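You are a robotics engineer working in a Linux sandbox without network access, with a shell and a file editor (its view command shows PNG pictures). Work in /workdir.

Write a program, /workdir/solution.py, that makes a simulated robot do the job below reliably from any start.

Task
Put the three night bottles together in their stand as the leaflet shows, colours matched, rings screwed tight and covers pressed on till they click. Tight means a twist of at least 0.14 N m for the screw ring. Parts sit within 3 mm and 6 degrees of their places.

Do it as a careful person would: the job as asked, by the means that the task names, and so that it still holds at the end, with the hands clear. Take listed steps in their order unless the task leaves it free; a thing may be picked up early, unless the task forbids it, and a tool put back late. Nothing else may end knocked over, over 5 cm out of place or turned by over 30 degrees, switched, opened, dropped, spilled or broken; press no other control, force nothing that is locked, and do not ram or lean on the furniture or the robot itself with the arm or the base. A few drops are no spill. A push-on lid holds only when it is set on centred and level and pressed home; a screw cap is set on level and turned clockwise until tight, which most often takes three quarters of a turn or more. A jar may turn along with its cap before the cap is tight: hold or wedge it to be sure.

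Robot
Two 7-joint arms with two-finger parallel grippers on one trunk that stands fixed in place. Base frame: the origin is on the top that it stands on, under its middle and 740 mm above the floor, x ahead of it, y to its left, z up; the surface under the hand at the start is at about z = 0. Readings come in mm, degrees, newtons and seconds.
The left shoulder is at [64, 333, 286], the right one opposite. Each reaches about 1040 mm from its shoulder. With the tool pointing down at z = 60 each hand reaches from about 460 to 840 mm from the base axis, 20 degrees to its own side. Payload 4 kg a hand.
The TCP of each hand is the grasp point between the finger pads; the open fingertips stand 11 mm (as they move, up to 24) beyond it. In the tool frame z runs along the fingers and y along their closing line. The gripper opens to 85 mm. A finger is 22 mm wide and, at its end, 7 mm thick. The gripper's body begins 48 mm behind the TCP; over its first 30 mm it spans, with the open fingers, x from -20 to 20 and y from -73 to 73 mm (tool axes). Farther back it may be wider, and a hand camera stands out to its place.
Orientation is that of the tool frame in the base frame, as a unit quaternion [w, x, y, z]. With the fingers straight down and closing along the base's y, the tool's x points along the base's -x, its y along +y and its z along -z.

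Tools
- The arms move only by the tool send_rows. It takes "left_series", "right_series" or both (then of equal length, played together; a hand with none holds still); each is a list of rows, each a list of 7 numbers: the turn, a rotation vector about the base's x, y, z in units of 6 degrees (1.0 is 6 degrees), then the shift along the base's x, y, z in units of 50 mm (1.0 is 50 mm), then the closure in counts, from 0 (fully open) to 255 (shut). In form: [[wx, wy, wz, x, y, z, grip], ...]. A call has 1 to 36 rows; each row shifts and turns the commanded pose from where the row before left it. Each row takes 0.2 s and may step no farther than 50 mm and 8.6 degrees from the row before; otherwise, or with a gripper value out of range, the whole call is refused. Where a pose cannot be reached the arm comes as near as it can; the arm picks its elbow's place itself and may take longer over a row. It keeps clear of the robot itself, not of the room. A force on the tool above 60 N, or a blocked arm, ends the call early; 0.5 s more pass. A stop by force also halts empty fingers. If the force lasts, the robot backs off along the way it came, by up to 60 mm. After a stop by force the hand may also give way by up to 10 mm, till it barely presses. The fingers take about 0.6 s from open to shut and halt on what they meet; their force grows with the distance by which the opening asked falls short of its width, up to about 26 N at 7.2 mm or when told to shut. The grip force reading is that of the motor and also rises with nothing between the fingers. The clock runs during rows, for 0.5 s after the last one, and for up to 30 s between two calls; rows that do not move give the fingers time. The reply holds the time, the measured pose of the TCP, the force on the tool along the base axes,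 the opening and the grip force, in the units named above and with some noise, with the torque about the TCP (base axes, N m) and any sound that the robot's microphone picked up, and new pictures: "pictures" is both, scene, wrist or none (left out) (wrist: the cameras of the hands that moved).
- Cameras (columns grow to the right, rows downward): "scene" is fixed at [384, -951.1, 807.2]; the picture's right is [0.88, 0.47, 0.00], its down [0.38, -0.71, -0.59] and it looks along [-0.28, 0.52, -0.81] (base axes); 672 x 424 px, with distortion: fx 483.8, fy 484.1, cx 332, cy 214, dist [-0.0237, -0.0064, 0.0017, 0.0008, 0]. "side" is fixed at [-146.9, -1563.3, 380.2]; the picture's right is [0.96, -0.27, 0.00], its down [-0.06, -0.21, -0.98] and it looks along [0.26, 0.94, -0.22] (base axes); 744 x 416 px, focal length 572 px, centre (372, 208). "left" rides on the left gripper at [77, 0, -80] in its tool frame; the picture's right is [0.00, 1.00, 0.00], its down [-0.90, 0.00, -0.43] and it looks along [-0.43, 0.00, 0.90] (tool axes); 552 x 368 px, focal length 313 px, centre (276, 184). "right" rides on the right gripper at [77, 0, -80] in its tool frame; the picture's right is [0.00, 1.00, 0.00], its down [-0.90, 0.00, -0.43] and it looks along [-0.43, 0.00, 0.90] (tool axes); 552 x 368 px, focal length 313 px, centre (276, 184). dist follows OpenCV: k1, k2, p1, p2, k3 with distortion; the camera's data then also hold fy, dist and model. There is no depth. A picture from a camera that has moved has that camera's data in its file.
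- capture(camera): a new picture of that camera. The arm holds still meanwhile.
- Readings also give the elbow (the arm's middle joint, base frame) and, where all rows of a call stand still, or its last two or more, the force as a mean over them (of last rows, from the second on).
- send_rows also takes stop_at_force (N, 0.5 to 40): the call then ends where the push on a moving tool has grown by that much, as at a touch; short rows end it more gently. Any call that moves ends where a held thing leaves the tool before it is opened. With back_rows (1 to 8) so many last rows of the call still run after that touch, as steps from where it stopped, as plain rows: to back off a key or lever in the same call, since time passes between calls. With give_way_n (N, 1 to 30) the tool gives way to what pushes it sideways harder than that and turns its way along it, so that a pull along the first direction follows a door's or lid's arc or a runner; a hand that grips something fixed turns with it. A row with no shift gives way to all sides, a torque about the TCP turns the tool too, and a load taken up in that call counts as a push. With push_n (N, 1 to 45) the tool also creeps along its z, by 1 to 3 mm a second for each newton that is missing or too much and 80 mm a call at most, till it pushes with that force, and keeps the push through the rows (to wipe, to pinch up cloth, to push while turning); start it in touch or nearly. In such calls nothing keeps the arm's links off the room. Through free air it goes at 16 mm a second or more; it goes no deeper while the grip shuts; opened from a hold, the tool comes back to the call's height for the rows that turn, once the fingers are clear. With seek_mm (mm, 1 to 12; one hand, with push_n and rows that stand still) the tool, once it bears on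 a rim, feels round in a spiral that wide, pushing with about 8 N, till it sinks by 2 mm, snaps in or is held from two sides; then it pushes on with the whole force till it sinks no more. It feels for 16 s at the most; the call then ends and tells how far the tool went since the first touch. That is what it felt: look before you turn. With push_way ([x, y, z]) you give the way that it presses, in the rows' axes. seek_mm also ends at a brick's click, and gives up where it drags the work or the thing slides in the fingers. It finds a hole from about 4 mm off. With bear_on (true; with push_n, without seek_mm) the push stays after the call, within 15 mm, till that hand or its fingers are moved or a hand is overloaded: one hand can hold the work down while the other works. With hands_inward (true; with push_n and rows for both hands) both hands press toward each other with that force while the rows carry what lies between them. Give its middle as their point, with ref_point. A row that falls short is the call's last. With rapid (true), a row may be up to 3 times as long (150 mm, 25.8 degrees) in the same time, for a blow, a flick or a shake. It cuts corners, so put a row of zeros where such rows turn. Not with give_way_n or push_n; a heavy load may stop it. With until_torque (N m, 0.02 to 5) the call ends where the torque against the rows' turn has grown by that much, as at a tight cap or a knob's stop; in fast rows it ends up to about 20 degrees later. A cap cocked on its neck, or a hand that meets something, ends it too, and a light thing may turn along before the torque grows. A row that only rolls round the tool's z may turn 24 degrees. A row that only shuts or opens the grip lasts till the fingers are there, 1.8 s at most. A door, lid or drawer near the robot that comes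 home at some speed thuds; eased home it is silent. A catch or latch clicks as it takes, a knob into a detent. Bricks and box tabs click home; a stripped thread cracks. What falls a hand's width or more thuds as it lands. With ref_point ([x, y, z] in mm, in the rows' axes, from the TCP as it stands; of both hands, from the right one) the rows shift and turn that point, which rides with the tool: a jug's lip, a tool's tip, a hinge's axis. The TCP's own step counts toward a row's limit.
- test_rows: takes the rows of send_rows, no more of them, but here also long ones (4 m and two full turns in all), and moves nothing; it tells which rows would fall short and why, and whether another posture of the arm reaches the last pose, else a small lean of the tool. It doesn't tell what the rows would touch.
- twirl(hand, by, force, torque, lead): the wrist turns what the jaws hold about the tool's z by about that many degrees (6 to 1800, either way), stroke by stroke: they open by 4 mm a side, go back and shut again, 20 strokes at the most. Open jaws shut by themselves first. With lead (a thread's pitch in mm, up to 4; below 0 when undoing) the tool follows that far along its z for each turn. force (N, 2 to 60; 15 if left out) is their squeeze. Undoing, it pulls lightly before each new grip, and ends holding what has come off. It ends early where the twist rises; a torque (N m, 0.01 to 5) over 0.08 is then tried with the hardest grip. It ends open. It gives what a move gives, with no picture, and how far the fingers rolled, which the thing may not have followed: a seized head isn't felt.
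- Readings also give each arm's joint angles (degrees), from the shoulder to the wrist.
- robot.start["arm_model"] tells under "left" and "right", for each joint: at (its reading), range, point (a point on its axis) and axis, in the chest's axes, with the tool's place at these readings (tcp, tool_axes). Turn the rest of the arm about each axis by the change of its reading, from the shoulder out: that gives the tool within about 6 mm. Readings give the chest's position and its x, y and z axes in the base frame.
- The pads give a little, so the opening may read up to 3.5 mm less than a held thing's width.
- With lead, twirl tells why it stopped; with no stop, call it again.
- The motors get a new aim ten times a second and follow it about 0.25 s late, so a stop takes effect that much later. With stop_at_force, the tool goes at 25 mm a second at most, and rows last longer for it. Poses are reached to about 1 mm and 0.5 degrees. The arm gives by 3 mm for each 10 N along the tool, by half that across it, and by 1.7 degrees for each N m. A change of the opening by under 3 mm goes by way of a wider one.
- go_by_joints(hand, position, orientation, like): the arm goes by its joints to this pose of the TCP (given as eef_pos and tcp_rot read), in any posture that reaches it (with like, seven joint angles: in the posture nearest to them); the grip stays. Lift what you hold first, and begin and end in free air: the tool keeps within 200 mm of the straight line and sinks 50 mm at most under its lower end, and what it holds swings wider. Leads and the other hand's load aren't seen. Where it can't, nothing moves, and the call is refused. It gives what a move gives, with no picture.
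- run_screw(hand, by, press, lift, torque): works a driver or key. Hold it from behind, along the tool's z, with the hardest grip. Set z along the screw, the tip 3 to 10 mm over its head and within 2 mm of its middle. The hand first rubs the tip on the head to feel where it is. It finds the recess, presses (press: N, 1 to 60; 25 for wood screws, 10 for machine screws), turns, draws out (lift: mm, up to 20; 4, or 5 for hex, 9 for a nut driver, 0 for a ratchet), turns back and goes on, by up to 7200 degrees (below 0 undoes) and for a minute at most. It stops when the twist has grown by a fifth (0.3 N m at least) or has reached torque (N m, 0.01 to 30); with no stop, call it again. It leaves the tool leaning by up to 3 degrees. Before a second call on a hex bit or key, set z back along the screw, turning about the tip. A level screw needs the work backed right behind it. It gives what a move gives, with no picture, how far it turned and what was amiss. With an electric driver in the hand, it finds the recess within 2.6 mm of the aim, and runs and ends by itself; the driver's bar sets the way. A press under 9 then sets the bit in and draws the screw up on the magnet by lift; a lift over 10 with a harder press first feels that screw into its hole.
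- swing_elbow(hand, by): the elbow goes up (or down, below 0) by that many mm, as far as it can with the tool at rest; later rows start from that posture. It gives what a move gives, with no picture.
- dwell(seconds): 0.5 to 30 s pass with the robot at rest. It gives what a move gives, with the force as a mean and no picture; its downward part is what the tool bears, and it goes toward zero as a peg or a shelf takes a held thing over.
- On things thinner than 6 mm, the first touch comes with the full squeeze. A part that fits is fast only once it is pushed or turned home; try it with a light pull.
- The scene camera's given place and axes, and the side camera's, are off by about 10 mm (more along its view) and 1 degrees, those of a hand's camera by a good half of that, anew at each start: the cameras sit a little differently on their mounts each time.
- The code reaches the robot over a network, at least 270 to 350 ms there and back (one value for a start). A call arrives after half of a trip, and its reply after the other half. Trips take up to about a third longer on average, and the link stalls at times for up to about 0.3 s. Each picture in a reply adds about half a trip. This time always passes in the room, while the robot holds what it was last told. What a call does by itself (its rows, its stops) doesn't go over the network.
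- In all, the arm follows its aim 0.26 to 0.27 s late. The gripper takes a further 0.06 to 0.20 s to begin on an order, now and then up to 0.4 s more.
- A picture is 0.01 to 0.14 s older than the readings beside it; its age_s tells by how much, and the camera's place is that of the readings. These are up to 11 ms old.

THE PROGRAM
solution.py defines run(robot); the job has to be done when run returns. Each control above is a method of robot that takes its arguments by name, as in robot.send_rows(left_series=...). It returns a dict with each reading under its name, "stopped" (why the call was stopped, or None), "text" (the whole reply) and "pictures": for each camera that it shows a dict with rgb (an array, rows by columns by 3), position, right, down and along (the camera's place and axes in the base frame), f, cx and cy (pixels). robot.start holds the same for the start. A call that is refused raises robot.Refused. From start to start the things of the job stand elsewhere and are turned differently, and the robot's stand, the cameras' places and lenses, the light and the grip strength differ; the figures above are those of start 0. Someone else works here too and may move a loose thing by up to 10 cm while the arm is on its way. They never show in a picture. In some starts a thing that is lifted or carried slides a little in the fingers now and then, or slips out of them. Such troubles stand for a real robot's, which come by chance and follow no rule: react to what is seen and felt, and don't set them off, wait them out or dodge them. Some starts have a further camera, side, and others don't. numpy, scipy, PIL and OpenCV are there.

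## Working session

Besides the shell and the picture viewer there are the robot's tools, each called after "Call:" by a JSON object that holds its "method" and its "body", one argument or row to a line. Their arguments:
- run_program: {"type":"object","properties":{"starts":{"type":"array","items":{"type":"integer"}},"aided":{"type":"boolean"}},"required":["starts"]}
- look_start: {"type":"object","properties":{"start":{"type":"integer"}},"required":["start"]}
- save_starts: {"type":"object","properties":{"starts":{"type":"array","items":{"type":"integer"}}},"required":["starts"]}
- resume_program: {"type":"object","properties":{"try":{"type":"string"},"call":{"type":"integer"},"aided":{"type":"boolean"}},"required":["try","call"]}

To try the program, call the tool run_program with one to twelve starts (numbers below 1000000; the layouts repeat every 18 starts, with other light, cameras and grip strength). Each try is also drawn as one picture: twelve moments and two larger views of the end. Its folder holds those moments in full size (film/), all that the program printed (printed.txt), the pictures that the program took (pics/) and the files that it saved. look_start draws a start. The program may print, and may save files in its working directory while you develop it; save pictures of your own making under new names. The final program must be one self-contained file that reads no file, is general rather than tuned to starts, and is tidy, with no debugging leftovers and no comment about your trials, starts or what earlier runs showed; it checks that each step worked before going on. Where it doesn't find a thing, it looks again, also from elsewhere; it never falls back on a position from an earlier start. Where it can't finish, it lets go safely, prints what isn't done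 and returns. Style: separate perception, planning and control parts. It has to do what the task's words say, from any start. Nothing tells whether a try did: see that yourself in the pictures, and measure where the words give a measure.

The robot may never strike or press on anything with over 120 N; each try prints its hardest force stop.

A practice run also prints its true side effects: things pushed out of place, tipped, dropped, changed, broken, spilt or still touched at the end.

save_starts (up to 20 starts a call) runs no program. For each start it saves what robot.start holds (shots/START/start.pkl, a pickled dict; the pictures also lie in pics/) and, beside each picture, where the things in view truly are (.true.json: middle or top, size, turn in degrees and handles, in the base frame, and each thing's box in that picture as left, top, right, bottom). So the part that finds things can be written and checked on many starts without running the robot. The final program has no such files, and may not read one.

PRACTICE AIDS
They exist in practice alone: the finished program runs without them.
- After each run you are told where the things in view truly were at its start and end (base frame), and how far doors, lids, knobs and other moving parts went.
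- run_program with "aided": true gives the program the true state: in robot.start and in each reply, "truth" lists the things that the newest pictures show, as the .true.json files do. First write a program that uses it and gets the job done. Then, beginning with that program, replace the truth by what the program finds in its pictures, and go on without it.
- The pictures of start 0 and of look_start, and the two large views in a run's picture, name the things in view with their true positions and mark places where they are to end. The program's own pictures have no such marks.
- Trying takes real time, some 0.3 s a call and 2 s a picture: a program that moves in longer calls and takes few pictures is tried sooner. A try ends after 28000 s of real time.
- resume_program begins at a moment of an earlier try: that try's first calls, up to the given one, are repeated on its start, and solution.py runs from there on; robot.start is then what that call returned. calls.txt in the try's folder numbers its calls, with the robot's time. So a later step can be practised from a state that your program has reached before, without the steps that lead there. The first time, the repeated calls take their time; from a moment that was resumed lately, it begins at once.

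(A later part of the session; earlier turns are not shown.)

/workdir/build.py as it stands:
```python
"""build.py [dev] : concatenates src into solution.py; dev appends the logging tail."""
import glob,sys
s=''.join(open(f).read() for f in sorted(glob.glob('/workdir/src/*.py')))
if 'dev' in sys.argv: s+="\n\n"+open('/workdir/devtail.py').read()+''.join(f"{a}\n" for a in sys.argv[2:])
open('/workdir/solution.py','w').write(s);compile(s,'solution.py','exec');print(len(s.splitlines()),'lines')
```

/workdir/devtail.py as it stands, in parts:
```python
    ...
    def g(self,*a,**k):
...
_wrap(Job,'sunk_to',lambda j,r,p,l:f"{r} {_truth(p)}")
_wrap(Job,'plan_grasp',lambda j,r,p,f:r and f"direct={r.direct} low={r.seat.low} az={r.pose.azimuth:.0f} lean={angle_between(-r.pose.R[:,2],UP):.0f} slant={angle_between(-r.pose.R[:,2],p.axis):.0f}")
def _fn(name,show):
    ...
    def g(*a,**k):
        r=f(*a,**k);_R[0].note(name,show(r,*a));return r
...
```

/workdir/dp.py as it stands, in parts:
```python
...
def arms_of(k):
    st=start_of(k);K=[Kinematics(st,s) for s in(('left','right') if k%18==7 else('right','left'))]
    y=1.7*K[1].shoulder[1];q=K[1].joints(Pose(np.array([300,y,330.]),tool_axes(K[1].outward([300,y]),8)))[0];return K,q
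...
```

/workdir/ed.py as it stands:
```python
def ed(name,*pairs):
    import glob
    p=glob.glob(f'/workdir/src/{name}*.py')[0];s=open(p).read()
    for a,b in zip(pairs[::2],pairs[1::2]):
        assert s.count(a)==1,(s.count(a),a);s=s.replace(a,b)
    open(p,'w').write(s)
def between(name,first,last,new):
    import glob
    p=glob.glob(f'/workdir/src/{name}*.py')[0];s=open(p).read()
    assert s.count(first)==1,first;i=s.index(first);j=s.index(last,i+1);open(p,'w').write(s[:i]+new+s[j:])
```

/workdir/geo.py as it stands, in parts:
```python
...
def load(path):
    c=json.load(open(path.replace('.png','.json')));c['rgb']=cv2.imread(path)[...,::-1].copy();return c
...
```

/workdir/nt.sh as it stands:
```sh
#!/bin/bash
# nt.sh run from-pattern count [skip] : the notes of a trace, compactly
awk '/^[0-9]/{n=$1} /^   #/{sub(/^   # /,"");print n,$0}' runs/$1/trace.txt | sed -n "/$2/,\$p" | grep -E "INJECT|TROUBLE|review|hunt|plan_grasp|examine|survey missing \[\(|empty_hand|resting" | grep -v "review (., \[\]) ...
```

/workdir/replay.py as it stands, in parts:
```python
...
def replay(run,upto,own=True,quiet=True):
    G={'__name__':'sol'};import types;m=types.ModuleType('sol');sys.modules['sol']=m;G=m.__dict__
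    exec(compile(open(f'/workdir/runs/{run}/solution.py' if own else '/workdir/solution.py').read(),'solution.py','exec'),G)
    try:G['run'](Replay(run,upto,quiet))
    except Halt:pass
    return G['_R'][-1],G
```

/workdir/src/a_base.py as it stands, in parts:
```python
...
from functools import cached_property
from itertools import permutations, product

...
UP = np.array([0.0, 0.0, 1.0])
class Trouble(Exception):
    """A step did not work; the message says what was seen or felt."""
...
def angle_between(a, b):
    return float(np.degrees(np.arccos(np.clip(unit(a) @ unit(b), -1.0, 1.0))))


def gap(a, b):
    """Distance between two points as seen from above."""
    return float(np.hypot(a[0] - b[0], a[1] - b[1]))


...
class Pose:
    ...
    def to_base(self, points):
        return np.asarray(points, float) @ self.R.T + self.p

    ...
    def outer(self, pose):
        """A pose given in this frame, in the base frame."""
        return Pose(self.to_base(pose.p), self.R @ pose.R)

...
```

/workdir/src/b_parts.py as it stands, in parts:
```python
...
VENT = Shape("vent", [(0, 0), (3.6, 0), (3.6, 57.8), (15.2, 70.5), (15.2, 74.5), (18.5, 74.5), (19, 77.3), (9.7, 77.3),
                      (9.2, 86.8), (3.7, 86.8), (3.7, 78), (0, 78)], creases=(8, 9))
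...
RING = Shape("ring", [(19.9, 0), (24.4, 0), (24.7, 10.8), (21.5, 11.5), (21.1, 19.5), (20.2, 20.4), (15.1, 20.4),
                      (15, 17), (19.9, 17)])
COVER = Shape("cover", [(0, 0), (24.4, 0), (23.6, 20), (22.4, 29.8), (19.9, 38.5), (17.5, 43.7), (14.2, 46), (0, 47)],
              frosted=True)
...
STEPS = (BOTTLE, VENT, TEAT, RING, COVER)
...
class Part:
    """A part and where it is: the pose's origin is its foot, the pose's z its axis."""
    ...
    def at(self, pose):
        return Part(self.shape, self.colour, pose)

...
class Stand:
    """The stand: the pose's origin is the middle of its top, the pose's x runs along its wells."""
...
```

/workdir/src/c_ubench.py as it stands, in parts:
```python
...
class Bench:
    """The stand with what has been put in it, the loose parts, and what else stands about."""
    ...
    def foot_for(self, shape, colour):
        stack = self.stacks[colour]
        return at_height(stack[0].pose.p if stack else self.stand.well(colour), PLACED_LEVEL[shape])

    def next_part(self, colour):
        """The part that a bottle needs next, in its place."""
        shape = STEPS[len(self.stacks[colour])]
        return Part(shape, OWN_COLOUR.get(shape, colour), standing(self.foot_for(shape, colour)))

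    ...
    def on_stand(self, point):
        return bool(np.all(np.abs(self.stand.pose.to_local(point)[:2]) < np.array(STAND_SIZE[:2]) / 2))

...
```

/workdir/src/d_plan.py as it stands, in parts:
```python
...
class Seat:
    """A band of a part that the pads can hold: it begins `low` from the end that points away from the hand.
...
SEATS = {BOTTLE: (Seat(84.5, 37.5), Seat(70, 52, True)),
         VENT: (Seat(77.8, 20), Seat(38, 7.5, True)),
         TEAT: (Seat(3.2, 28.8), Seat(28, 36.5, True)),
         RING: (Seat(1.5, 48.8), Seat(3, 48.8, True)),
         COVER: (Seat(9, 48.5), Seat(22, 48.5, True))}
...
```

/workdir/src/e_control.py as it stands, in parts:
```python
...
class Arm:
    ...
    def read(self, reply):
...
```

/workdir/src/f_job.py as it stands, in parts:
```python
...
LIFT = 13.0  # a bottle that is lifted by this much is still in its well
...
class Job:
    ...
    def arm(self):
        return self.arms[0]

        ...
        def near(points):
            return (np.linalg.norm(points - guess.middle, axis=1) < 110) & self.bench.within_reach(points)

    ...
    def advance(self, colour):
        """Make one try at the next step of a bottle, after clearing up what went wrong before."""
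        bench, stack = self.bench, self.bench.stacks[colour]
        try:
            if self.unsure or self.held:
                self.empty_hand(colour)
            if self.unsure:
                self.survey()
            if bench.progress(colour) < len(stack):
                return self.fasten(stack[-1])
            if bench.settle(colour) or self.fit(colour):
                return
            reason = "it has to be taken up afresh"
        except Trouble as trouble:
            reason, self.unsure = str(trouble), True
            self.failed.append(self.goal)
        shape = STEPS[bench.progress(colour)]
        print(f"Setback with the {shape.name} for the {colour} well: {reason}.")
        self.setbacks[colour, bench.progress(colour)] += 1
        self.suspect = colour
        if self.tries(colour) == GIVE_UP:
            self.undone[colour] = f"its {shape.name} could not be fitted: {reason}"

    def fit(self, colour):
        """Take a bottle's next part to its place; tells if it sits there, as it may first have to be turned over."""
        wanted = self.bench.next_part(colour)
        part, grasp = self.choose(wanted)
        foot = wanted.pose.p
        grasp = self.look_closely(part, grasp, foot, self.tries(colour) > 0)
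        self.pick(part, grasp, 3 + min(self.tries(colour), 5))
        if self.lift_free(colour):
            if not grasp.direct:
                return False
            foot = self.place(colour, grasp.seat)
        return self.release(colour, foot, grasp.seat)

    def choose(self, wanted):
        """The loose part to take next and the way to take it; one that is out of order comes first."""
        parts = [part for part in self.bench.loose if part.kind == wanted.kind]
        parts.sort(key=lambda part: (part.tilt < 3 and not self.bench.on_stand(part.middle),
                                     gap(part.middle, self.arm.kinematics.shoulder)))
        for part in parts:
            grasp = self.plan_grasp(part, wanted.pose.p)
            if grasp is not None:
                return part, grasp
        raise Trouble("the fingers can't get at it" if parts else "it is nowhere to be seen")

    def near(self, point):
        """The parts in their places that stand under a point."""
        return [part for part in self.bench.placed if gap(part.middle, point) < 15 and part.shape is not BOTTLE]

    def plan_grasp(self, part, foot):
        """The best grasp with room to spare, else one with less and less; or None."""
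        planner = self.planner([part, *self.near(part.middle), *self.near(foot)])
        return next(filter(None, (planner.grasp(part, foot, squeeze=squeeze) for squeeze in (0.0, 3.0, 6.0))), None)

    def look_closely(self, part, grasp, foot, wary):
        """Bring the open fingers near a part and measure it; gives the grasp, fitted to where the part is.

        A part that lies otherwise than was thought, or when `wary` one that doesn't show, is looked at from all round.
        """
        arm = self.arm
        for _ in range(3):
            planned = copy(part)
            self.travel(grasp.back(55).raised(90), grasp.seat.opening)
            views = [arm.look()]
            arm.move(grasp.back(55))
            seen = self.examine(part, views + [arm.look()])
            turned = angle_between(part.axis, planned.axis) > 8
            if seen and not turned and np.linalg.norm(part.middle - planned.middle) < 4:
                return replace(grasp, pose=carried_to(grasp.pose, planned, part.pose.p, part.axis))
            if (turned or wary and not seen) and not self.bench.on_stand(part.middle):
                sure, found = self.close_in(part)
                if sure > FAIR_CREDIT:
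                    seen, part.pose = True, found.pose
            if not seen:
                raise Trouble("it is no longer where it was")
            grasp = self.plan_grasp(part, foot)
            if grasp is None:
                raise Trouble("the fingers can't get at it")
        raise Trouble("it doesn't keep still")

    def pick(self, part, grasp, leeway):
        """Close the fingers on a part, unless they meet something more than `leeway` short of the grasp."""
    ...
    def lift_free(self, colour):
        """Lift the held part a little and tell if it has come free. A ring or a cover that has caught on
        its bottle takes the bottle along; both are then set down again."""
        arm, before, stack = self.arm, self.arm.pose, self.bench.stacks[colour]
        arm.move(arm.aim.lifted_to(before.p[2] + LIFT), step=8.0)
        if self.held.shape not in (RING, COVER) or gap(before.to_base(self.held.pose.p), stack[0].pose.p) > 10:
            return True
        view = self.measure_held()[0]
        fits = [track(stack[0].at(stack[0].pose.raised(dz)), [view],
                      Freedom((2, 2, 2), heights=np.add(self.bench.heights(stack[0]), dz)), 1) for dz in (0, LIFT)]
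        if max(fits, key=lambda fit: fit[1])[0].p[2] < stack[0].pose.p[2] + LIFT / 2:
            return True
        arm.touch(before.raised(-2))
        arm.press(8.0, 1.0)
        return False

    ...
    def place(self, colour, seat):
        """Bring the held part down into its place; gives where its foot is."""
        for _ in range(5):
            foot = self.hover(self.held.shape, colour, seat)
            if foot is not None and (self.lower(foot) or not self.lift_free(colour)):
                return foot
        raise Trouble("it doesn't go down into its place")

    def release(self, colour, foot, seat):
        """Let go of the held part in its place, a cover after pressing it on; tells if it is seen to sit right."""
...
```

View /workdir/view/a.png

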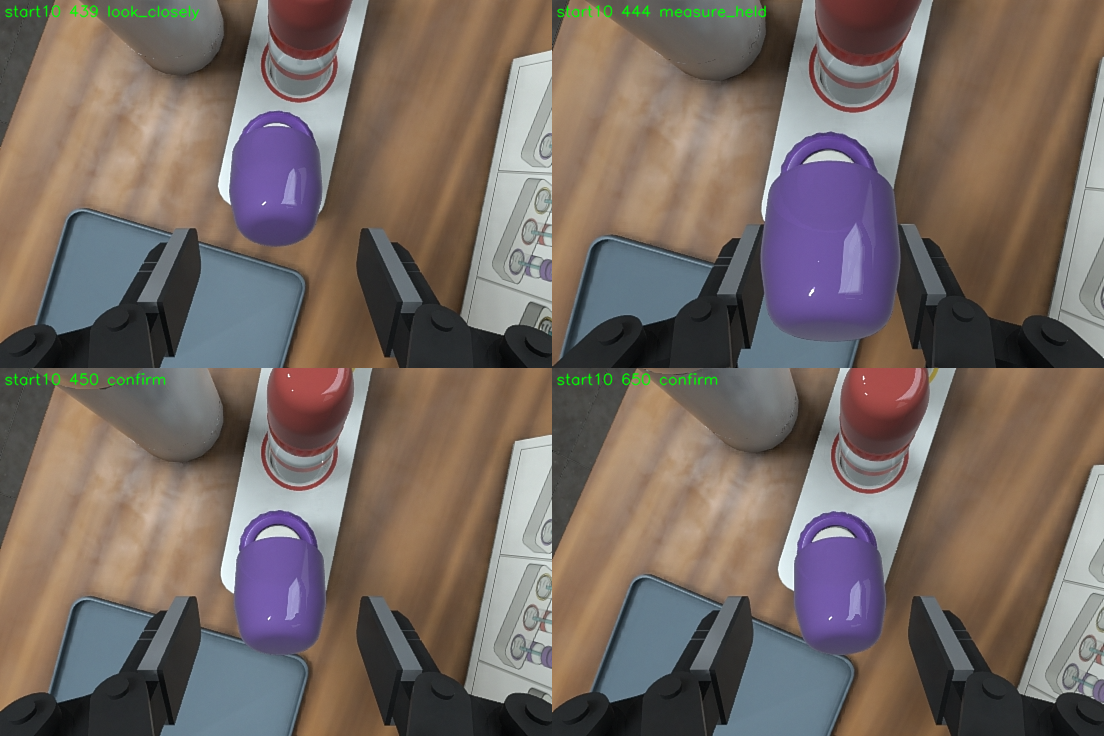

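```bash
cd /workdir && cat > /tmp/e3.py <<'EOF'
import sys; sys.path.insert(0,'/workdir')
from ed import ed,between
between('f_','    def fit(self','    def near(self','''    def fit(self, colour):
        """Take a bottle's next part to its place; tells if it sits there. What has to be turned over first,
        or is only in the way, stays in the hand."""
        wanted, tries = self.bench.next_part(colour), self.tries(colour)
        part, grasp = self.choose(wanted, colour)
        grasp = self.look_closely(part, grasp, colour, wary=tries > 0)
        self.pick(part, grasp, leeway=3 + min(tries, 5))
        foot = wanted.pose.p
        if self.lift_free(colour):
            if not grasp.direct or part.kind != wanted.kind:
                return False
            foot = self.place(colour, grasp.seat)
        return self.release(colour, foot, grasp.seat)

    def choose(self, wanted, colour):
        """The loose part to take next and the way to take it. Of like parts, one that is out of order comes first;
        where the fingers can't get at any, it is a part that is in their way."""
        parts = [part for part in self.bench.loose if part.kind == wanted.kind]
        if not parts:
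            raise Trouble("it is nowhere to be seen")
        parts.sort(key=lambda part: (part.tilt < 3 and not self.bench.on_stand(part.middle),
                                     gap(part.middle, self.arm.kinematics.shoulder)))
        for part in chain(parts, self.in_the_way(parts[0], colour)):
            grasp = self.plan_grasp(part, colour)
            if grasp is not None:
                return part, grasp
        raise Trouble("the fingers can't get at it")

    def in_the_way(self, part, colour):
        """Yields the loose parts without which the fingers could get at a part."""
        others = [other for other in self.bench.loose if other is not part and gap(other.middle, part.middle) < 110]
        others.sort(key=lambda other: gap(other.middle, part.middle))
        for count in range(1, min(len(others), 4) + 1):
            if self.plan_grasp(part, colour, others[:count]):
                yield from others[count - 1::-1]
                return

''')
between('f_','    def plan_grasp(self','    def look_closely(self','''    def plan_grasp(self, part, colour, but=()):
        """The best grasp of a part for a bottle: with room to spare, else with less and less; or None."""
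        foot = self.bench.foot_for(part.shape, colour)
        planner = self.planner([part, *but, *self.near(part.middle), *self.near(foot)])
        return next(filter(None, (planner.grasp(part, foot, squeeze=squeeze) for squeeze in (0.0, 3.0, 6.0))), None)

''')
ed('f_','def look_closely(self, part, grasp, foot, wary)','def look_closely(self, part, grasp, colour, wary)',
'grasp = self.plan_grasp(part, foot)','grasp = self.plan_grasp(part, colour)',
'''        if self.held.shape not in (RING, COVER) or gap(before.to_base(self.held.pose.p), stack[0].pose.p) > 10:
            return True
''','''        part = self.held.at(before.outer(self.held.pose))
        if not stack or part.shape not in (RING, COVER) or gap(part.pose.p, stack[0].pose.p) > 10 or part.tilt > 20:
            return True
''',
'''        if max(fits, key=lambda fit: fit[1])[0].p[2] < stack[0].pose.p[2] + LIFT / 2:
''','''        pose, sure = max(fits, key=lambda fit: fit[1])
        if sure < 0.15 or pose.p[2] < stack[0].pose.p[2] + LIFT / 2:
''',
'reason = "it has to be taken up afresh"','reason = f"the {self.held} has to be set down first" if self.held else "it has to be taken up afresh"')
ed('a_','from itertools import permutations, product','from itertools import chain, permutations, product')
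ed('d_','Seat(38, 7.5, True))','Seat(38, 7.5, True), Seat(64, 7.5, True))')
EOF
python3 /tmp/e3.py && sed -i "s/_wrap(Job,'plan_grasp',lambda j,r,p,f:/_wrap(Job,'plan_grasp',lambda j,r,p,*f:/" devtail.py && python3 build.py dev "$(cat inject.py)" "PLANS={}" && cat > /tmp/t8.py <<'EOF'
import sys;sys.path.insert(0,'/workdir')
import replay,time,pickle
j,G=replay.replay('025_start8',144)
b=j.bench
pickle.dump((b.leaflet,b.bare_spots,b.rack,b.stand.colours,b.stand.pose.p,b.stand.pose.R,[(p.shape.name,p.colour,p.pose.p,p.pose.R) for p in b.loose],{c:[(p.shape.name,p.colour,p.pose.p,p.pose.R) for p in s] for c,s in b.stacks.items()}),open('/tmp/b8.pkl','wb'))
EOF
time python3 /tmp/t8.py; cat dp.py
```

```text
2078 lines
INJECT ('carry', 'vent', 2) [ 236.7 -391.1  260.5]
Setback with the vent for the purple well: the held thing left the tool.
Setback with the vent for the purple well: the fingers can't get at it.
sim 342 calls 0 real 52 MB 364
"""Planner harness: benches from the saved truths."""
from dv import *
import json
def start_of(k):return pickle.load(open(f'/workdir/shots/{k}/start.pkl','rb'))
def things_of(k):
    T={}
    for f in glob.glob(f'/workdir/shots/{k}/pics/*.true.json'):
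        for t in json.load(open(f))['things']:T[t['name'],tuple(t['centre'])]=t
    return list(T.values())
def bench_of(k,leaflet=None):
    T=things_of(k);s=[t for t in T if 'stand' in t['name']][0]
    B=Bench(Stand(COLOURS,Pose(np.array([*s['centre'][:2],32.]),turn([0,0,s['yaw']]))),[[64,333,0],[64,-333,0]]);n={}
    for t in T:
        if t['name'] in SH:
            sh=SH[t['name']];i=n[sh]=n.get(sh,-1)+1;B.loose.append(Part(sh,OWN_COLOUR.get(sh,COLOURS[i]),standing([*t['centre'][:2],SUPPLY_LEVEL[sh]])))
    B.note_rack();B.leaflet=leaflet;return B
def arms_of(k):
    st=start_of(k);K=[Kinematics(st,s) for s in(('left','right') if k%18==7 else('right','left'))]
    y=1.7*K[1].shoulder[1];q=K[1].joints(Pose(np.array([300,y,330.]),tool_axes(K[1].outward([300,y]),8)))[0];return K,q
def why(P,pose,width,load=None):
    q,m=P.kinematics.joints(pose);S=arm_spheres(P.kinematics,q,width);d=P.obstacles.distances(S[:,:3])-S[:,3];i=d.argmin()
    return f"p={pose.p} az={pose.azimuth:.0f} lean={angle_between(-pose.R[:,2],UP):.0f} q={q.round()} margin={m:.0f} room={d[i]:.0f} at {S[i].round()}"
real	0m53.451s
user	0m53.071s
sys	0m0.412s
```

```bash
cd /workdir && cat > /tmp/t8b.py <<'EOF'
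import sys;sys.path.insert(0,'/workdir')
from dp import *
exec(open('/workdir/src/e_control.py').read());exec(open('/workdir/src/f_job.py').read())
lf,sp,rack,cs,p,R,lo,st=pickle.load(open('/tmp/b8.pkl','rb'));B=Bench(Stand(cs,Pose(p,R)),[[64,333,0],[64,-333,0]]);B.leaflet,B.bare_spots,B.rack=lf,sp,rack
N={s.name:s for s in STEPS};mk=lambda t:Part(N[t[0]],t[1],Pose(t[2],t[3]));B.loose=[mk(t) for t in lo];B.stacks={c:[mk(t) for t in s] for c,s in st.items()}
K,q=arms_of(8)
class A:pass
j=Job.__new__(Job);j.bench=B;j.failed=[];j.arms=[A(),A()]
for a,k in zip(j.arms,K):a.kinematics=k;a.q=q
for trial in range(2):
    t=time.time();part,g=j.choose(B.next_part('purple'),'purple');print(part,part.middle,g.direct,g.seat,g.pose.azimuth,angle_between(-g.pose.R[:,2],UP),time.time()-t)
    SEATS[VENT]=SEATS[VENT][:2]
EOF
python3 /tmp/t8b.py
```

```text
vent [ 199.29 -534.37   42.01] False Seat(low=64, width=7.5, reverse=True, slack=12.0) -84.76411489617124 25.358473266095103 2.904642105102539
purple cover [ 214.81 -553.71   27.2 ] True Seat(low=9, width=48.5, reverse=False, slack=12.0) -48.000000000000036 14.999999999999996 7.01801061630249
```

```bash
cd /workdir && python3 build.py dev "$(cat inject.py)" "PLANS={8:[('carry','vent',2,.9),('carry','teat',1,.65)],10:[('carry','teat',2,.9),('carry','cover',2,.92)],6:[('carry','bottle',1,.5),('carry','teat',2,.8)],15:[('carry','bottle',0,.6),('carry','ring',0,.5)],16:[('carry','vent',1,.5),('carry','ring',1,.88)],17:[('carry','bottle',2,.25),('carry','teat',0,.55)],7:[('carry','vent',0,.75),('carry','cover',1,.7)],3:[('carry','vent',1,.3),('hover','bottle',1,9.),('carry','cover',0,.45)]}"
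```

```text
2078 lines
```

Call:
{"method": "run_program", "body": {
  "starts": [3,6,7,8,10,15,16,17],
  "aided": true
}}

```text
start 3: the program ran to its end; ended at 1327 s after 570 calls; force stops 0; side effects: none; picture: runs/026_start3/film.png
truly, at the start (base frame, mm): bottle stand middle [171.0, -335.0, 16.0], turned -89.0 degrees; night bottle middle [155.0, -19.0, 57.0], turned -76.0 degrees; vent tube middle [225.0, 77.0, 55.0], turned -76.0 degrees; silicone teat middle [70.0, -568.0, 23.0], turned -87.0 degrees; night bottle middle [173.0, -93.0, 57.0], turned -76.0 degrees; vent tube middle [244.0, 3.0, 55.0], turned -76.0 degrees; silicone teat middle [74.0, -644.0, 23.0], turned -87.0 degrees; night bottle middle [136.0, 55.0, 57.0], turned -76.0 degrees; vent tube middle [263.0, -70.0, 55.0], turned -76.0 degrees; silicone teat middle [79.0, -720.0, 23.0], turned -87.0 degrees; screw ring middle [153.0, -715.0, 14.0], turned 93.0 degrees; teat cover middle [224.0, -635.0, 28.0], turned 93.0 degrees; screw ring middle [145.0, -563.0, 14.0], turned 93.0 degrees; teat cover middle [228.0, -711.0, 28.0], turned 93.0 degrees; screw ring middle [149.0, -639.0, 14.0], turned 93.0 degrees; teat cover middle [220.0, -559.0, 28.0], turned 93.0 degrees
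truly, at the end (base frame, mm): bottle stand middle [171.0, -335.0, 16.0], turned -89.0 degrees; night bottle middle [170.0, -246.0, 61.0], turned -123.0 degrees; vent tube middle [173.0, -423.0, 82.0], turned 164.0 degrees; silicone teat middle [169.0, -246.0, 135.0], turned 28.0 degrees; night bottle middle [172.0, -334.0, 61.0], turned 158.0 degrees; vent tube middle [171.0, -335.0, 82.0], turned -147.0 degrees; silicone teat middle [171.0, -335.0, 135.0], turned -31.0 degrees; night bottle middle [173.0, -423.0, 61.0], turned 152.0 degrees; vent tube middle [169.0, -246.0, 82.0], turned -105.0 degrees; silicone teat middle [173.0, -423.0, 135.0], turned -52.0 degrees; screw ring middle [170.0, -246.0, 112.0], turned 148.0 degrees; teat cover middle [170.0, -246.0, 137.0], turned -107.0 degrees; screw ring middle [172.0, -334.0, 112.0], turned -7.0 degrees; teat cover middle [172.0, -334.0, 137.0], turned 135.0 degrees; screw ring middle [173.0, -423.0, 112.0], turned 71.0 degrees; teat cover middle [173.0, -423.0, 137.0], turned 105.0 degrees
INJECT ('hover', 'bottle', 1) [ 182.3 -334.8  157.4]
Setback with the bottle for the red well: the held thing left the tool.
INJECT ('carry', 'vent', 1) [261.8 -27.6 259.6]
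Setback with the vent for the red well: the held thing left the tool.
Setback with the vent for the red well: the vent has to be set down first.
INJECT ('carry', 'cover', 0) [ 290.3 -529.3  220.5]
Setback with the cover for the yellow well: the held thing left the tool.
Setback with the cover for the yellow well: the yellow cover has to be set down first.
sim 1327 calls 571 real 1538 MB 330

start 6: the program ran to its end; ended at 3466 s after 1288 calls; force stops 0; side effects: none; picture: runs/026_start6/film.png
truly, at the start (base frame, mm): bottle stand middle [186.0, -318.0, 16.0], turned -90.0 degrees; night bottle middle [159.0, -34.0, 57.0], turned -93.0 degrees; vent tube middle [255.0, 38.0, 55.0], turned -93.0 degrees; silicone teat middle [74.0, -591.0, 23.0], turned -82.0 degrees; night bottle middle [155.0, -110.0, 57.0], turned -93.0 degrees; vent tube middle [251.0, -38.0, 55.0], turned -93.0 degrees; silicone teat middle [85.0, -666.0, 23.0], turned -82.0 degrees; night bottle middle [163.0, 42.0, 57.0], turned -93.0 degrees; vent tube middle [247.0, -114.0, 55.0], turned -93.0 degrees; silicone teat middle [96.0, -741.0, 23.0], turned -82.0 degrees; screw ring middle [170.0, -730.0, 14.0], turned 98.0 degrees; teat cover middle [233.0, -644.0, 28.0], turned 98.0 degrees; screw ring middle [148.0, -580.0, 14.0], turned 98.0 degrees; teat cover middle [244.0, -720.0, 28.0], turned 98.0 degrees; screw ring middle [159.0, -655.0, 14.0], turned 98.0 degrees; teat cover middle [222.0, -569.0, 28.0], turned 98.0 degrees
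truly, at the end (base frame, mm): bottle stand middle [186.0, -318.0, 16.0], turned -91.0 degrees; night bottle middle [188.0, -229.0, 61.0], turned -139.0 degrees; vent tube middle [186.0, -406.0, 82.0], turned 178.0 degrees; silicone teat middle [188.0, -229.0, 135.0], turned 28.0 degrees; night bottle middle [187.0, -317.0, 61.0], turned -57.0 degrees; vent tube middle [186.0, -317.0, 82.0], turned -150.0 degrees; silicone teat middle [186.0, -317.0, 135.0], turned -3.0 degrees; night bottle middle [186.0, -406.0, 61.0], turned 159.0 degrees; silicone teat middle [383.0, 157.0, 19.0], turned 18.0 degrees; screw ring middle [188.0, -229.0, 112.0], turned 148.0 degrees; teat cover middle [188.0, -229.0, 137.0], turned -165.0 degrees; screw ring middle [187.0, -317.0, 112.0], turned 117.0 degrees; teat cover middle [187.0, -317.0, 137.0], turned 170.0 degrees; screw ring middle [159.0, -655.0, 14.0], turned 98.0 degrees; teat cover middle [223.0, -569.0, 28.0], turned 98.0 degrees; bottle leaflet middle [438.0, -535.0, 133.0], turned -97.0 degrees
INJECT ('carry', 'bottle', 1) [ 192.7 -161.3  241.2]
Setback with the bottle for the red well: the held thing left the tool.
Setback with the bottle for the red well: the purple bottle has to be set down first.
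INJECT ('carry', 'teat', 2) [ 219.8 -503.1  198.9]
Setback with the teat for the purple well: the held thing left the tool.
Setback with the teat for the purple well: it is nowhere to be seen.
Setback with the teat for the purple well: it is nowhere to be seen.
Setback with the teat for the purple well: it is nowhere to be seen.
Setback with the teat for the purple well: it is nowhere to be seen.
Setback with the teat for the purple well: it is nowhere to be seen.
Setback with the teat for the purple well: it is nowhere to be seen.
Setback with the teat for the purple well: it is nowhere to be seen.
Setback with the teat for the purple well: it is nowhere to be seen.
Setback with the teat for the purple well: it is nowhere to be seen.
Setback with the teat for the purple well: the teat has to be set down first.
Setback with the teat for the purple well: the teat has to be set down first.
Not done: the purple bottle, as its teat could not be fitted: the teat has to be set down first.
sim 3466 calls 1289 real 3705 MB 503

start 7: the program ran to its end; ended at 1991 s after 754 calls; force stops 0; side effects: none; picture: runs/026_start7/film.png
truly, at the start (base frame, mm): bottle stand middle [161.0, 156.0, 16.0], turned -87.0 degrees; night bottle middle [174.0, 504.0, 57.0], turned -94.0 degrees; vent tube middle [270.0, 574.0, 55.0], turned -94.0 degrees; silicone teat middle [107.0, -47.0, 23.0], turned -90.0 degrees; night bottle middle [169.0, 428.0, 57.0], turned -94.0 degrees; vent tube middle [265.0, 498.0, 55.0], turned -94.0 degrees; silicone teat middle [107.0, -123.0, 23.0], turned -90.0 degrees; night bottle middle [179.0, 580.0, 57.0], turned -94.0 degrees; vent tube middle [260.0, 422.0, 55.0], turned -94.0 degrees; silicone teat middle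 [106.0, -199.0, 23.0], turned -90.0 degrees; screw ring middle [181.0, -199.0, 14.0], turned 90.0 degrees; teat cover middle [257.0, -124.0, 28.0], turned 90.0 degrees; screw ring middle [182.0, -47.0, 14.0], turned 90.0 degrees; teat cover middle [256.0, -200.0, 28.0], turned 90.0 degrees; screw ring middle [182.0, -123.0, 14.0], turned 90.0 degrees; teat cover middle [257.0, -48.0, 28.0], turned 90.0 degrees
truly, at the end (base frame, mm): bottle stand middle [161.0, 156.0, 16.0], turned -87.0 degrees; night bottle middle [157.0, 243.0, 61.0], turned 166.0 degrees; vent tube middle [351.0, 105.0, 12.0], turned 14.0 degrees; silicone teat middle [157.0, 244.0, 135.0], turned -70.0 degrees; night bottle middle [161.0, 155.0, 61.0], turned 154.0 degrees; vent tube middle [161.0, 156.0, 82.0], turned 152.0 degrees; silicone teat middle [161.0, 156.0, 135.0], turned -114.0 degrees; night bottle middle [166.0, 67.0, 61.0], turned 133.0 degrees; vent tube middle [157.0, 244.0, 82.0], turned -175.0 degrees; silicone teat middle [106.0, -199.0, 23.0], turned -90.0 degrees; screw ring middle [157.0, 243.0, 112.0], turned -15.0 degrees; teat cover middle [157.0, 243.0, 137.0], turned 114.0 degrees; screw ring middle [161.0, 155.0, 112.0], turned -39.0 degrees; teat cover middle [161.0, 155.0, 137.0], turned -18.0 degrees; screw ring middle [181.0, -123.0, 14.0], turned 90.0 degrees; teat cover middle [257.0, -48.0, 28.0], turned 90.0 degrees
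INJECT ('carry', 'vent', 0) [222.3 288.7 242.9]
Setback with the vent for the yellow well: the held thing left the tool.
Setback with the vent for the purple well: stopped in row 32 (left hand): the held thing left the tool.
Setback with the vent for the purple well: the fingers can't get at it.
Setback with the vent for the purple well: the fingers can't get at it.
Setback with the vent for the purple well: the fingers can't get at it.
Setback with the vent for the purple well: the fingers can't get at it.
Setback with the vent for the purple well: the fingers can't get at it.
Setback with the vent for the purple well: the fingers can't get at it.
Setback with the vent for the purple well: the fingers can't get at it.
INJECT ('carry', 'cover', 1) [221.7  12.1 200.7]
Setback with the cover for the red well: the held thing left the tool.
Setback with the cover for the red well: the red cover has to be set down first.
Setback with the vent for the purple well: the fingers can't get at it.
Setback with the vent for the purple well: the fingers can't get at it.
Setback with the vent for the purple well: the fingers can't get at it.
Setback with the vent for the purple well: the fingers can't get at it.
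Not done: the purple bottle, as its vent could not be fitted: the fingers can't get at it.
sim 1991 calls 755 real 2345 MB 360

start 8: the program ran to its end; ended at 1523 s after 622 calls; force stops 0; side effects: none; picture: runs/026_start8/film.png
truly, at the start (base frame, mm): bottle stand middle [194.0, -317.0, 16.0], turned -91.0 degrees; night bottle middle [149.0, -30.0, 57.0], turned -88.0 degrees; vent tube middle [238.0, 49.0, 55.0], turned -88.0 degrees; silicone teat middle [68.0, -578.0, 23.0], turned -77.0 degrees; night bottle middle [151.0, -106.0, 57.0], turned -88.0 degrees; vent tube middle [241.0, -27.0, 55.0], turned -88.0 degrees; silicone teat middle [85.0, -652.0, 23.0], turned -77.0 degrees; night bottle middle [146.0, 46.0, 57.0], turned -88.0 degrees; vent tube middle [243.0, -103.0, 55.0], turned -88.0 degrees; silicone teat middle [102.0, -726.0, 23.0], turned -77.0 degrees; screw ring middle [175.0, -709.0, 14.0], turned 103.0 degrees; teat cover middle [231.0, -618.0, 28.0], turned 103.0 degrees; screw ring middle [141.0, -561.0, 14.0], turned 103.0 degrees; teat cover middle [248.0, -692.0, 28.0], turned 103.0 degrees; screw ring middle [158.0, -635.0, 14.0], turned 103.0 degrees; teat cover middle [214.0, -544.0, 28.0], turned 103.0 degrees
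truly, at the end (base frame, mm): bottle stand middle [194.0, -317.0, 16.0], turned -91.0 degrees; night bottle middle [196.0, -229.0, 61.0], turned -134.0 degrees; vent tube middle [193.0, -405.0, 82.0], turned -142.0 degrees; silicone teat middle [197.0, -229.0, 135.0], turned 32.0 degrees; night bottle middle [195.0, -317.0, 61.0], turned -158.0 degrees; vent tube middle [196.0, -318.0, 82.0], turned -150.0 degrees; silicone teat middle [196.0, -318.0, 135.0], turned -70.0 degrees; night bottle middle [193.0, -405.0, 61.0], turned 154.0 degrees; vent tube middle [197.0, -230.0, 82.0], turned -121.0 degrees; silicone teat middle [193.0, -405.0, 135.0], turned -35.0 degrees; screw ring middle [196.0, -229.0, 112.0], turned 134.0 degrees; teat cover middle [196.0, -229.0, 137.0], turned -160.0 degrees; screw ring middle [195.0, -317.0, 112.0], turned 29.0 degrees; teat cover middle [195.0, -317.0, 137.0], turned 170.0 degrees; screw ring middle [193.0, -405.0, 112.0], turned 81.0 degrees; teat cover middle [193.0, -405.0, 137.0], turned 121.0 degrees
INJECT ('carry', 'vent', 2) [ 232.8 -390.3  259.9]
Setback with the vent for the purple well: the held thing left the tool.
INJECT ('carry', 'teat', 1) [ 235.9 -496.2  199.5]
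Setback with the teat for the red well: the held thing left the tool.
Setback with the teat for the red well: the fingers met something on the way down.
Setback with the teat for the red well: the fingers met something on the way down.
Setback with the teat for the red well: the teat has to be set down first.
Setback with the teat for the purple well: the teat has to be set down first.
sim 1523 calls 623 real 1891 MB 324

start 10: the program ran to its end; ended at 1172 s after 515 calls; force stops 0; side effects: none; picture: runs/026_start10/film.png
truly, at the start (base frame, mm): bottle stand middle [187.0, -335.0, 16.0], turned -82.0 degrees; night bottle middle [166.0, -2.0, 57.0], turned -94.0 degrees; vent tube middle [264.0, 66.0, 55.0], turned -94.0 degrees; silicone teat middle [73.0, -573.0, 23.0], turned -86.0 degrees; night bottle middle [160.0, -78.0, 57.0], turned -94.0 degrees; vent tube middle [258.0, -9.0, 55.0], turned -94.0 degrees; silicone teat middle [78.0, -649.0, 23.0], turned -86.0 degrees; night bottle middle [172.0, 73.0, 57.0], turned -94.0 degrees; vent tube middle [252.0, -85.0, 55.0], turned -94.0 degrees; silicone teat middle [83.0, -725.0, 23.0], turned -86.0 degrees; screw ring middle [158.0, -720.0, 14.0], turned 94.0 degrees; teat cover middle [228.0, -639.0, 28.0], turned 94.0 degrees; screw ring middle [148.0, -568.0, 14.0], turned 94.0 degrees; teat cover middle [233.0, -715.0, 28.0], turned 94.0 degrees; screw ring middle [153.0, -644.0, 14.0], turned 94.0 degrees; teat cover middle [223.0, -563.0, 28.0], turned 94.0 degrees
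truly, at the end (base frame, mm): bottle stand middle [188.0, -334.0, 16.0], turned -82.0 degrees; night bottle middle [177.0, -247.0, 61.0], turned -140.0 degrees; vent tube middle [200.0, -421.0, 82.0], turned 161.0 degrees; silicone teat middle [177.0, -247.0, 135.0], turned 24.0 degrees; night bottle middle [189.0, -334.0, 61.0], turned -171.0 degrees; vent tube middle [189.0, -334.0, 82.0], turned -160.0 degrees; silicone teat middle [188.0, -335.0, 135.0], turned -8.0 degrees; night bottle middle [200.0, -421.0, 61.0], turned 148.0 degrees; vent tube middle [177.0, -247.0, 82.0], turned -121.0 degrees; silicone teat middle [200.0, -421.0, 135.0], turned -129.0 degrees; screw ring middle [177.0, -247.0, 112.0], turned 151.0 degrees; teat cover middle [177.0, -247.0, 137.0], turned -171.0 degrees; screw ring middle [189.0, -334.0, 112.0], turned 18.0 degrees; teat cover middle [189.0, -334.0, 137.0], turned 161.0 degrees; screw ring middle [200.0, -421.0, 112.0], turned 71.0 degrees; teat cover middle [200.0, -421.0, 137.0], turned 121.0 degrees
INJECT ('carry', 'teat', 2) [ 215.6 -461.9  200.2]
Setback with the teat for the purple well: the held thing left the tool.
Setback with the teat for the purple well: the teat has to be set down first.
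INJECT ('carry', 'cover', 2) [ 202.4 -428.7  221.4]
Setback with the cover for the purple well: the held thing left the tool.
Setback with the cover for the purple well: it is no longer where it was.
sim 1172 calls 516 real 1388 MB 325

start 15: the simulator could not run this start; take another

start 16: the program ran to its end; ended at 1336 s after 591 calls; force stops 0; side effects: none; picture: runs/026_start16/film.png
truly, at the start (base frame, mm): bottle stand middle [190.0, -350.0, 16.0], turned -92.0 degrees; night bottle middle [156.0, -2.0, 57.0], turned -107.0 degrees; vent tube middle [266.0, 43.0, 55.0], turned -107.0 degrees; silicone teat middle [105.0, -554.0, 23.0], turned -90.0 degrees; night bottle middle [133.0, -75.0, 57.0], turned -107.0 degrees; vent tube middle [244.0, -30.0, 55.0], turned -107.0 degrees; silicone teat middle [105.0, -630.0, 23.0], turned -90.0 degrees; night bottle middle [179.0, 70.0, 57.0], turned -107.0 degrees; vent tube middle [221.0, -102.0, 55.0], turned -107.0 degrees; silicone teat middle [105.0, -706.0, 23.0], turned -90.0 degrees; screw ring middle [180.0, -706.0, 14.0], turned 90.0 degrees; teat cover middle [255.0, -630.0, 28.0], turned 90.0 degrees; screw ring middle [180.0, -554.0, 14.0], turned 90.0 degrees; teat cover middle [255.0, -706.0, 28.0], turned 90.0 degrees; screw ring middle [180.0, -630.0, 14.0], turned 90.0 degrees; teat cover middle [255.0, -554.0, 28.0], turned 90.0 degrees
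truly, at the end (base frame, mm): bottle stand middle [191.0, -351.0, 16.0], turned -92.0 degrees; night bottle middle [193.0, -263.0, 61.0], turned -158.0 degrees; vent tube middle [188.0, -439.0, 82.0], turned 146.0 degrees; silicone teat middle [193.0, -263.0, 135.0], turned 11.0 degrees; night bottle middle [191.0, -350.0, 61.0], turned 158.0 degrees; vent tube middle [190.0, -350.0, 82.0], turned 9.0 degrees; silicone teat middle [190.0, -350.0, 135.0], turned -26.0 degrees; night bottle middle [188.0, -439.0, 61.0], turned 134.0 degrees; vent tube middle [193.0, -263.0, 82.0], turned -143.0 degrees; silicone teat middle [188.0, -439.0, 135.0], turned -52.0 degrees; screw ring middle [193.0, -263.0, 112.0], turned 63.0 degrees; teat cover middle [193.0, -263.0, 137.0], turned -170.0 degrees; screw ring middle [191.0, -350.0, 112.0], turned -128.0 degrees; teat cover middle [191.0, -350.0, 137.0], turned 138.0 degrees; screw ring middle [188.0, -439.0, 112.0], turned -17.0 degrees; teat cover middle [188.0, -439.0, 137.0], turned 95.0 degrees
INJECT ('carry', 'vent', 1) [ 289.5 -150.8  261.3]
Setback with the vent for the red well: the held thing left the tool.
INJECT ('carry', 'ring', 1) [ 204.4 -379.8  200.4]
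Setback with the ring for the red well: the held thing left the tool.
Setback with the ring for the red well: the red ring has to be set down first.
Setback with the ring for the red well: the red ring has to be set down first.
Setback with the ring for the red well: the red ring has to be set down first.
sim 1336 calls 592 real 1612 MB 320

start 17: the program ran to its end; ended at 1331 s after 562 calls; force stops 0; side effects: none; picture: runs/026_start17/film.png
truly, at the start (base frame, mm): bottle stand middle [171.0, -340.0, 16.0], turned -91.0 degrees; night bottle middle [176.0, -9.0, 57.0], turned -87.0 degrees; vent tube middle [264.0, 72.0, 55.0], turned -87.0 degrees; silicone teat middle [112.0, -551.0, 23.0], turned -90.0 degrees; night bottle middle [180.0, -85.0, 57.0], turned -87.0 degrees; vent tube middle [268.0, -4.0, 55.0], turned -87.0 degrees; silicone teat middle [113.0, -627.0, 23.0], turned -90.0 degrees; night bottle middle [172.0, 67.0, 57.0], turned -87.0 degrees; vent tube middle [272.0, -80.0, 55.0], turned -87.0 degrees; silicone teat middle [113.0, -703.0, 23.0], turned -90.0 degrees; screw ring middle [188.0, -702.0, 14.0], turned 90.0 degrees; teat cover middle [263.0, -625.0, 28.0], turned 90.0 degrees; screw ring middle [187.0, -550.0, 14.0], turned 90.0 degrees; teat cover middle [263.0, -701.0, 28.0], turned 90.0 degrees; screw ring middle [188.0, -626.0, 14.0], turned 90.0 degrees; teat cover middle [262.0, -549.0, 28.0], turned 90.0 degrees
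truly, at the end (base frame, mm): bottle stand middle [170.0, -340.0, 16.0], turned -91.0 degrees; night bottle middle [173.0, -252.0, 61.0], turned -134.0 degrees; vent tube middle [169.0, -428.0, 82.0], turned 157.0 degrees; silicone teat middle [169.0, -428.0, 135.0], turned -96.0 degrees; night bottle middle [171.0, -340.0, 61.0], turned -166.0 degrees; vent tube middle [170.0, -340.0, 82.0], turned -159.0 degrees; silicone teat middle [173.0, -251.0, 135.0], turned 15.0 degrees; night bottle middle [169.0, -428.0, 61.0], turned -135.0 degrees; vent tube middle [173.0, -251.0, 82.0], turned -109.0 degrees; silicone teat middle [170.0, -340.0, 135.0], turned -18.0 degrees; screw ring middle [173.0, -252.0, 112.0], turned 69.0 degrees; teat cover middle [173.0, -252.0, 137.0], turned 179.0 degrees; screw ring middle [171.0, -340.0, 112.0], turned 17.0 degrees; teat cover middle [171.0, -340.0, 137.0], turned 144.0 degrees; screw ring middle [169.0, -428.0, 112.0], turned -21.0 degrees; teat cover middle [169.0, -428.0, 137.0], turned 96.0 degrees
INJECT ('carry', 'bottle', 2) [230.2  23.3 238.8]
Setback with the bottle for the purple well: the held thing left the tool.
Setback with the bottle for the purple well: the purple bottle has to be set down first.
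INJECT ('carry', 'teat', 0) [ 212.7 -455.   182.7]
Setback with the teat for the yellow well: the held thing left the tool.
Setback with the teat for the yellow well: the teat has to be set down first.
Setback with the teat for the yellow well: the teat has to be set down first.
Setback with the teat for the purple well: it is no longer where it was.
sim 1331 calls 563 real 1544 MB 317
```

```bash
cd /workdir; ls runs/026_start15 2>&1 | head; cat runs/026_start15/printed.txt 2>/dev/null | head; tail -3 runs/026_start15/calls.txt 2>/dev/null | cut -c1-200; echo; ./nt.sh 026_start7 "INJECT drop ('carry', 'vent'" 22; echo;  awk '/^[0-9]/{n=$1} /^   #/{sub(/^   # /,"");print n,$0}' runs/026_start6/trace.txt | sed -n "/INJECT drop ('carry', 'teat'/,\$p" | grep -E "pin_down|hunt|TROUBLE|plan_grasp|examine" | sed -e 's/  */ /g; s/array//' | cut -c1-100 | awk 'NR<22 || NR>100' | head -70
```

```text
log.pkl
pics
printed.txt
solution.py
trace.txt
INJECT ('carry', 'bottle', 0) [ 203.5 -122.6  240.7]
Setback with the bottle for the yellow well: the held thing left the tool.
Setback with the bottle for the yellow well: there is no free way for the arm.
Setback with the bottle for the yellow well: there is no free way for the arm.
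Setback with the bottle for the yellow well: there is no room to set the yellow bottle down.
Setback with the bottle for the red well: there is no room to set the yellow bottle down.
Setback with the bottle for the red well: there is no room to set the yellow bottle down.
Setback with the bottle for the red well: there is no room to set the yellow bottle down.
Setback with the bottle for the red well: there is no room to set the yellow bottle down.
Setback with the bottle for the purple well: there is no room to set the yellow bottle down.

88 INJECT drop ('carry', 'vent', 0, 0.75) vent [222.3 288.7 242.9]
90 TROUBLE hover the held thing left the tool
128 hunt ['vent [228. 314. 12.5] 79']
128 G True low=77.8 az=-102 lean=21 slant=78
132 examine True vent err=[-0.8 0.2 -1.1] tilt=81.1/79
148 G True low=77.8 az=42 lean=25 slant=25
155 examine True vent err=[0.3 -1.2 -0.5] tilt=0.0/0
167 G True low=77.8 az=48 lean=25 slant=25
171 examine True vent err=[0.1 -0.6 -0.4] tilt=0.0/0
176 TROUBLE hover stopped in row 32 (left hand): the held thing left the tool
202 hunt ['vent [349.8 104.1 12.6] 79']
202 plan_grasp None
231 hunt ['vent [349.6 104.1 12.5] 79']
231 plan_grasp None
259 hunt ['vent [349.8 104.1 12.4] 79']
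259 plan_grasp None
290 hunt ['vent [349.8 104.2 12.2] 79']
290 plan_grasp None
318 hunt ['vent [349.7 104. 12.5] 79']
318 plan_grasp None
348 hunt ['vent [349.9 104.2 12.3] 79']
348 plan_grasp None

236 TROUBLE hover the held thing left the tool
256 pin_down 0.00 None
268 pin_down 0.27 (([ 395.1, -817.5, 156.1]), 131)
277 pin_down 0.40 (([ 102.7, -237.9, 156.7]), 154)
283 pin_down 0.22 (([ 63.3, -240.5, 159.7]), 138)
283 hunt []
311 pin_down 0.00 None
316 pin_down 0.38 (([35.6, 47.3, 67.2]), 156)
316 pin_down 0.00 None
316 hunt []
338 pin_down 0.00 None
344 pin_down 0.23 (([ 105.7, -318. , 160.2]), 105)
352 pin_down 0.25 (([ 399.4, -803.7, 100.7]), 81)
362 pin_down 0.25 (([ 163.7, -288.2, 148.1]), 138)
362 hunt []
391 pin_down 0.00 None
394 pin_down 0.00 None
402 pin_down 0.39 (([ 83.1, -996.7, 138.5]), 169)
410 pin_down 0.00 None
410 hunt []
435 pin_down 0.00 None
1211 examine True teat err=[ 1.4 -1.4 1.4] tilt=166.5/170
1243 pin_down 0.00 None
1256 pin_down 0.81 (([393.4, 5.2, 10.4]), 112)
1256 hunt ['teat [393.4 5.2 10.4] 112']
1256 plan_grasp direct=False low=3.2 az=84 lean=22 slant=90
1264 pin_down 0.87 (([393.7, 4.5, 10. ]), 112)
1264 examine True teat err=[ 0.7 -0.4 -0.9] tilt=111.4/112
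```

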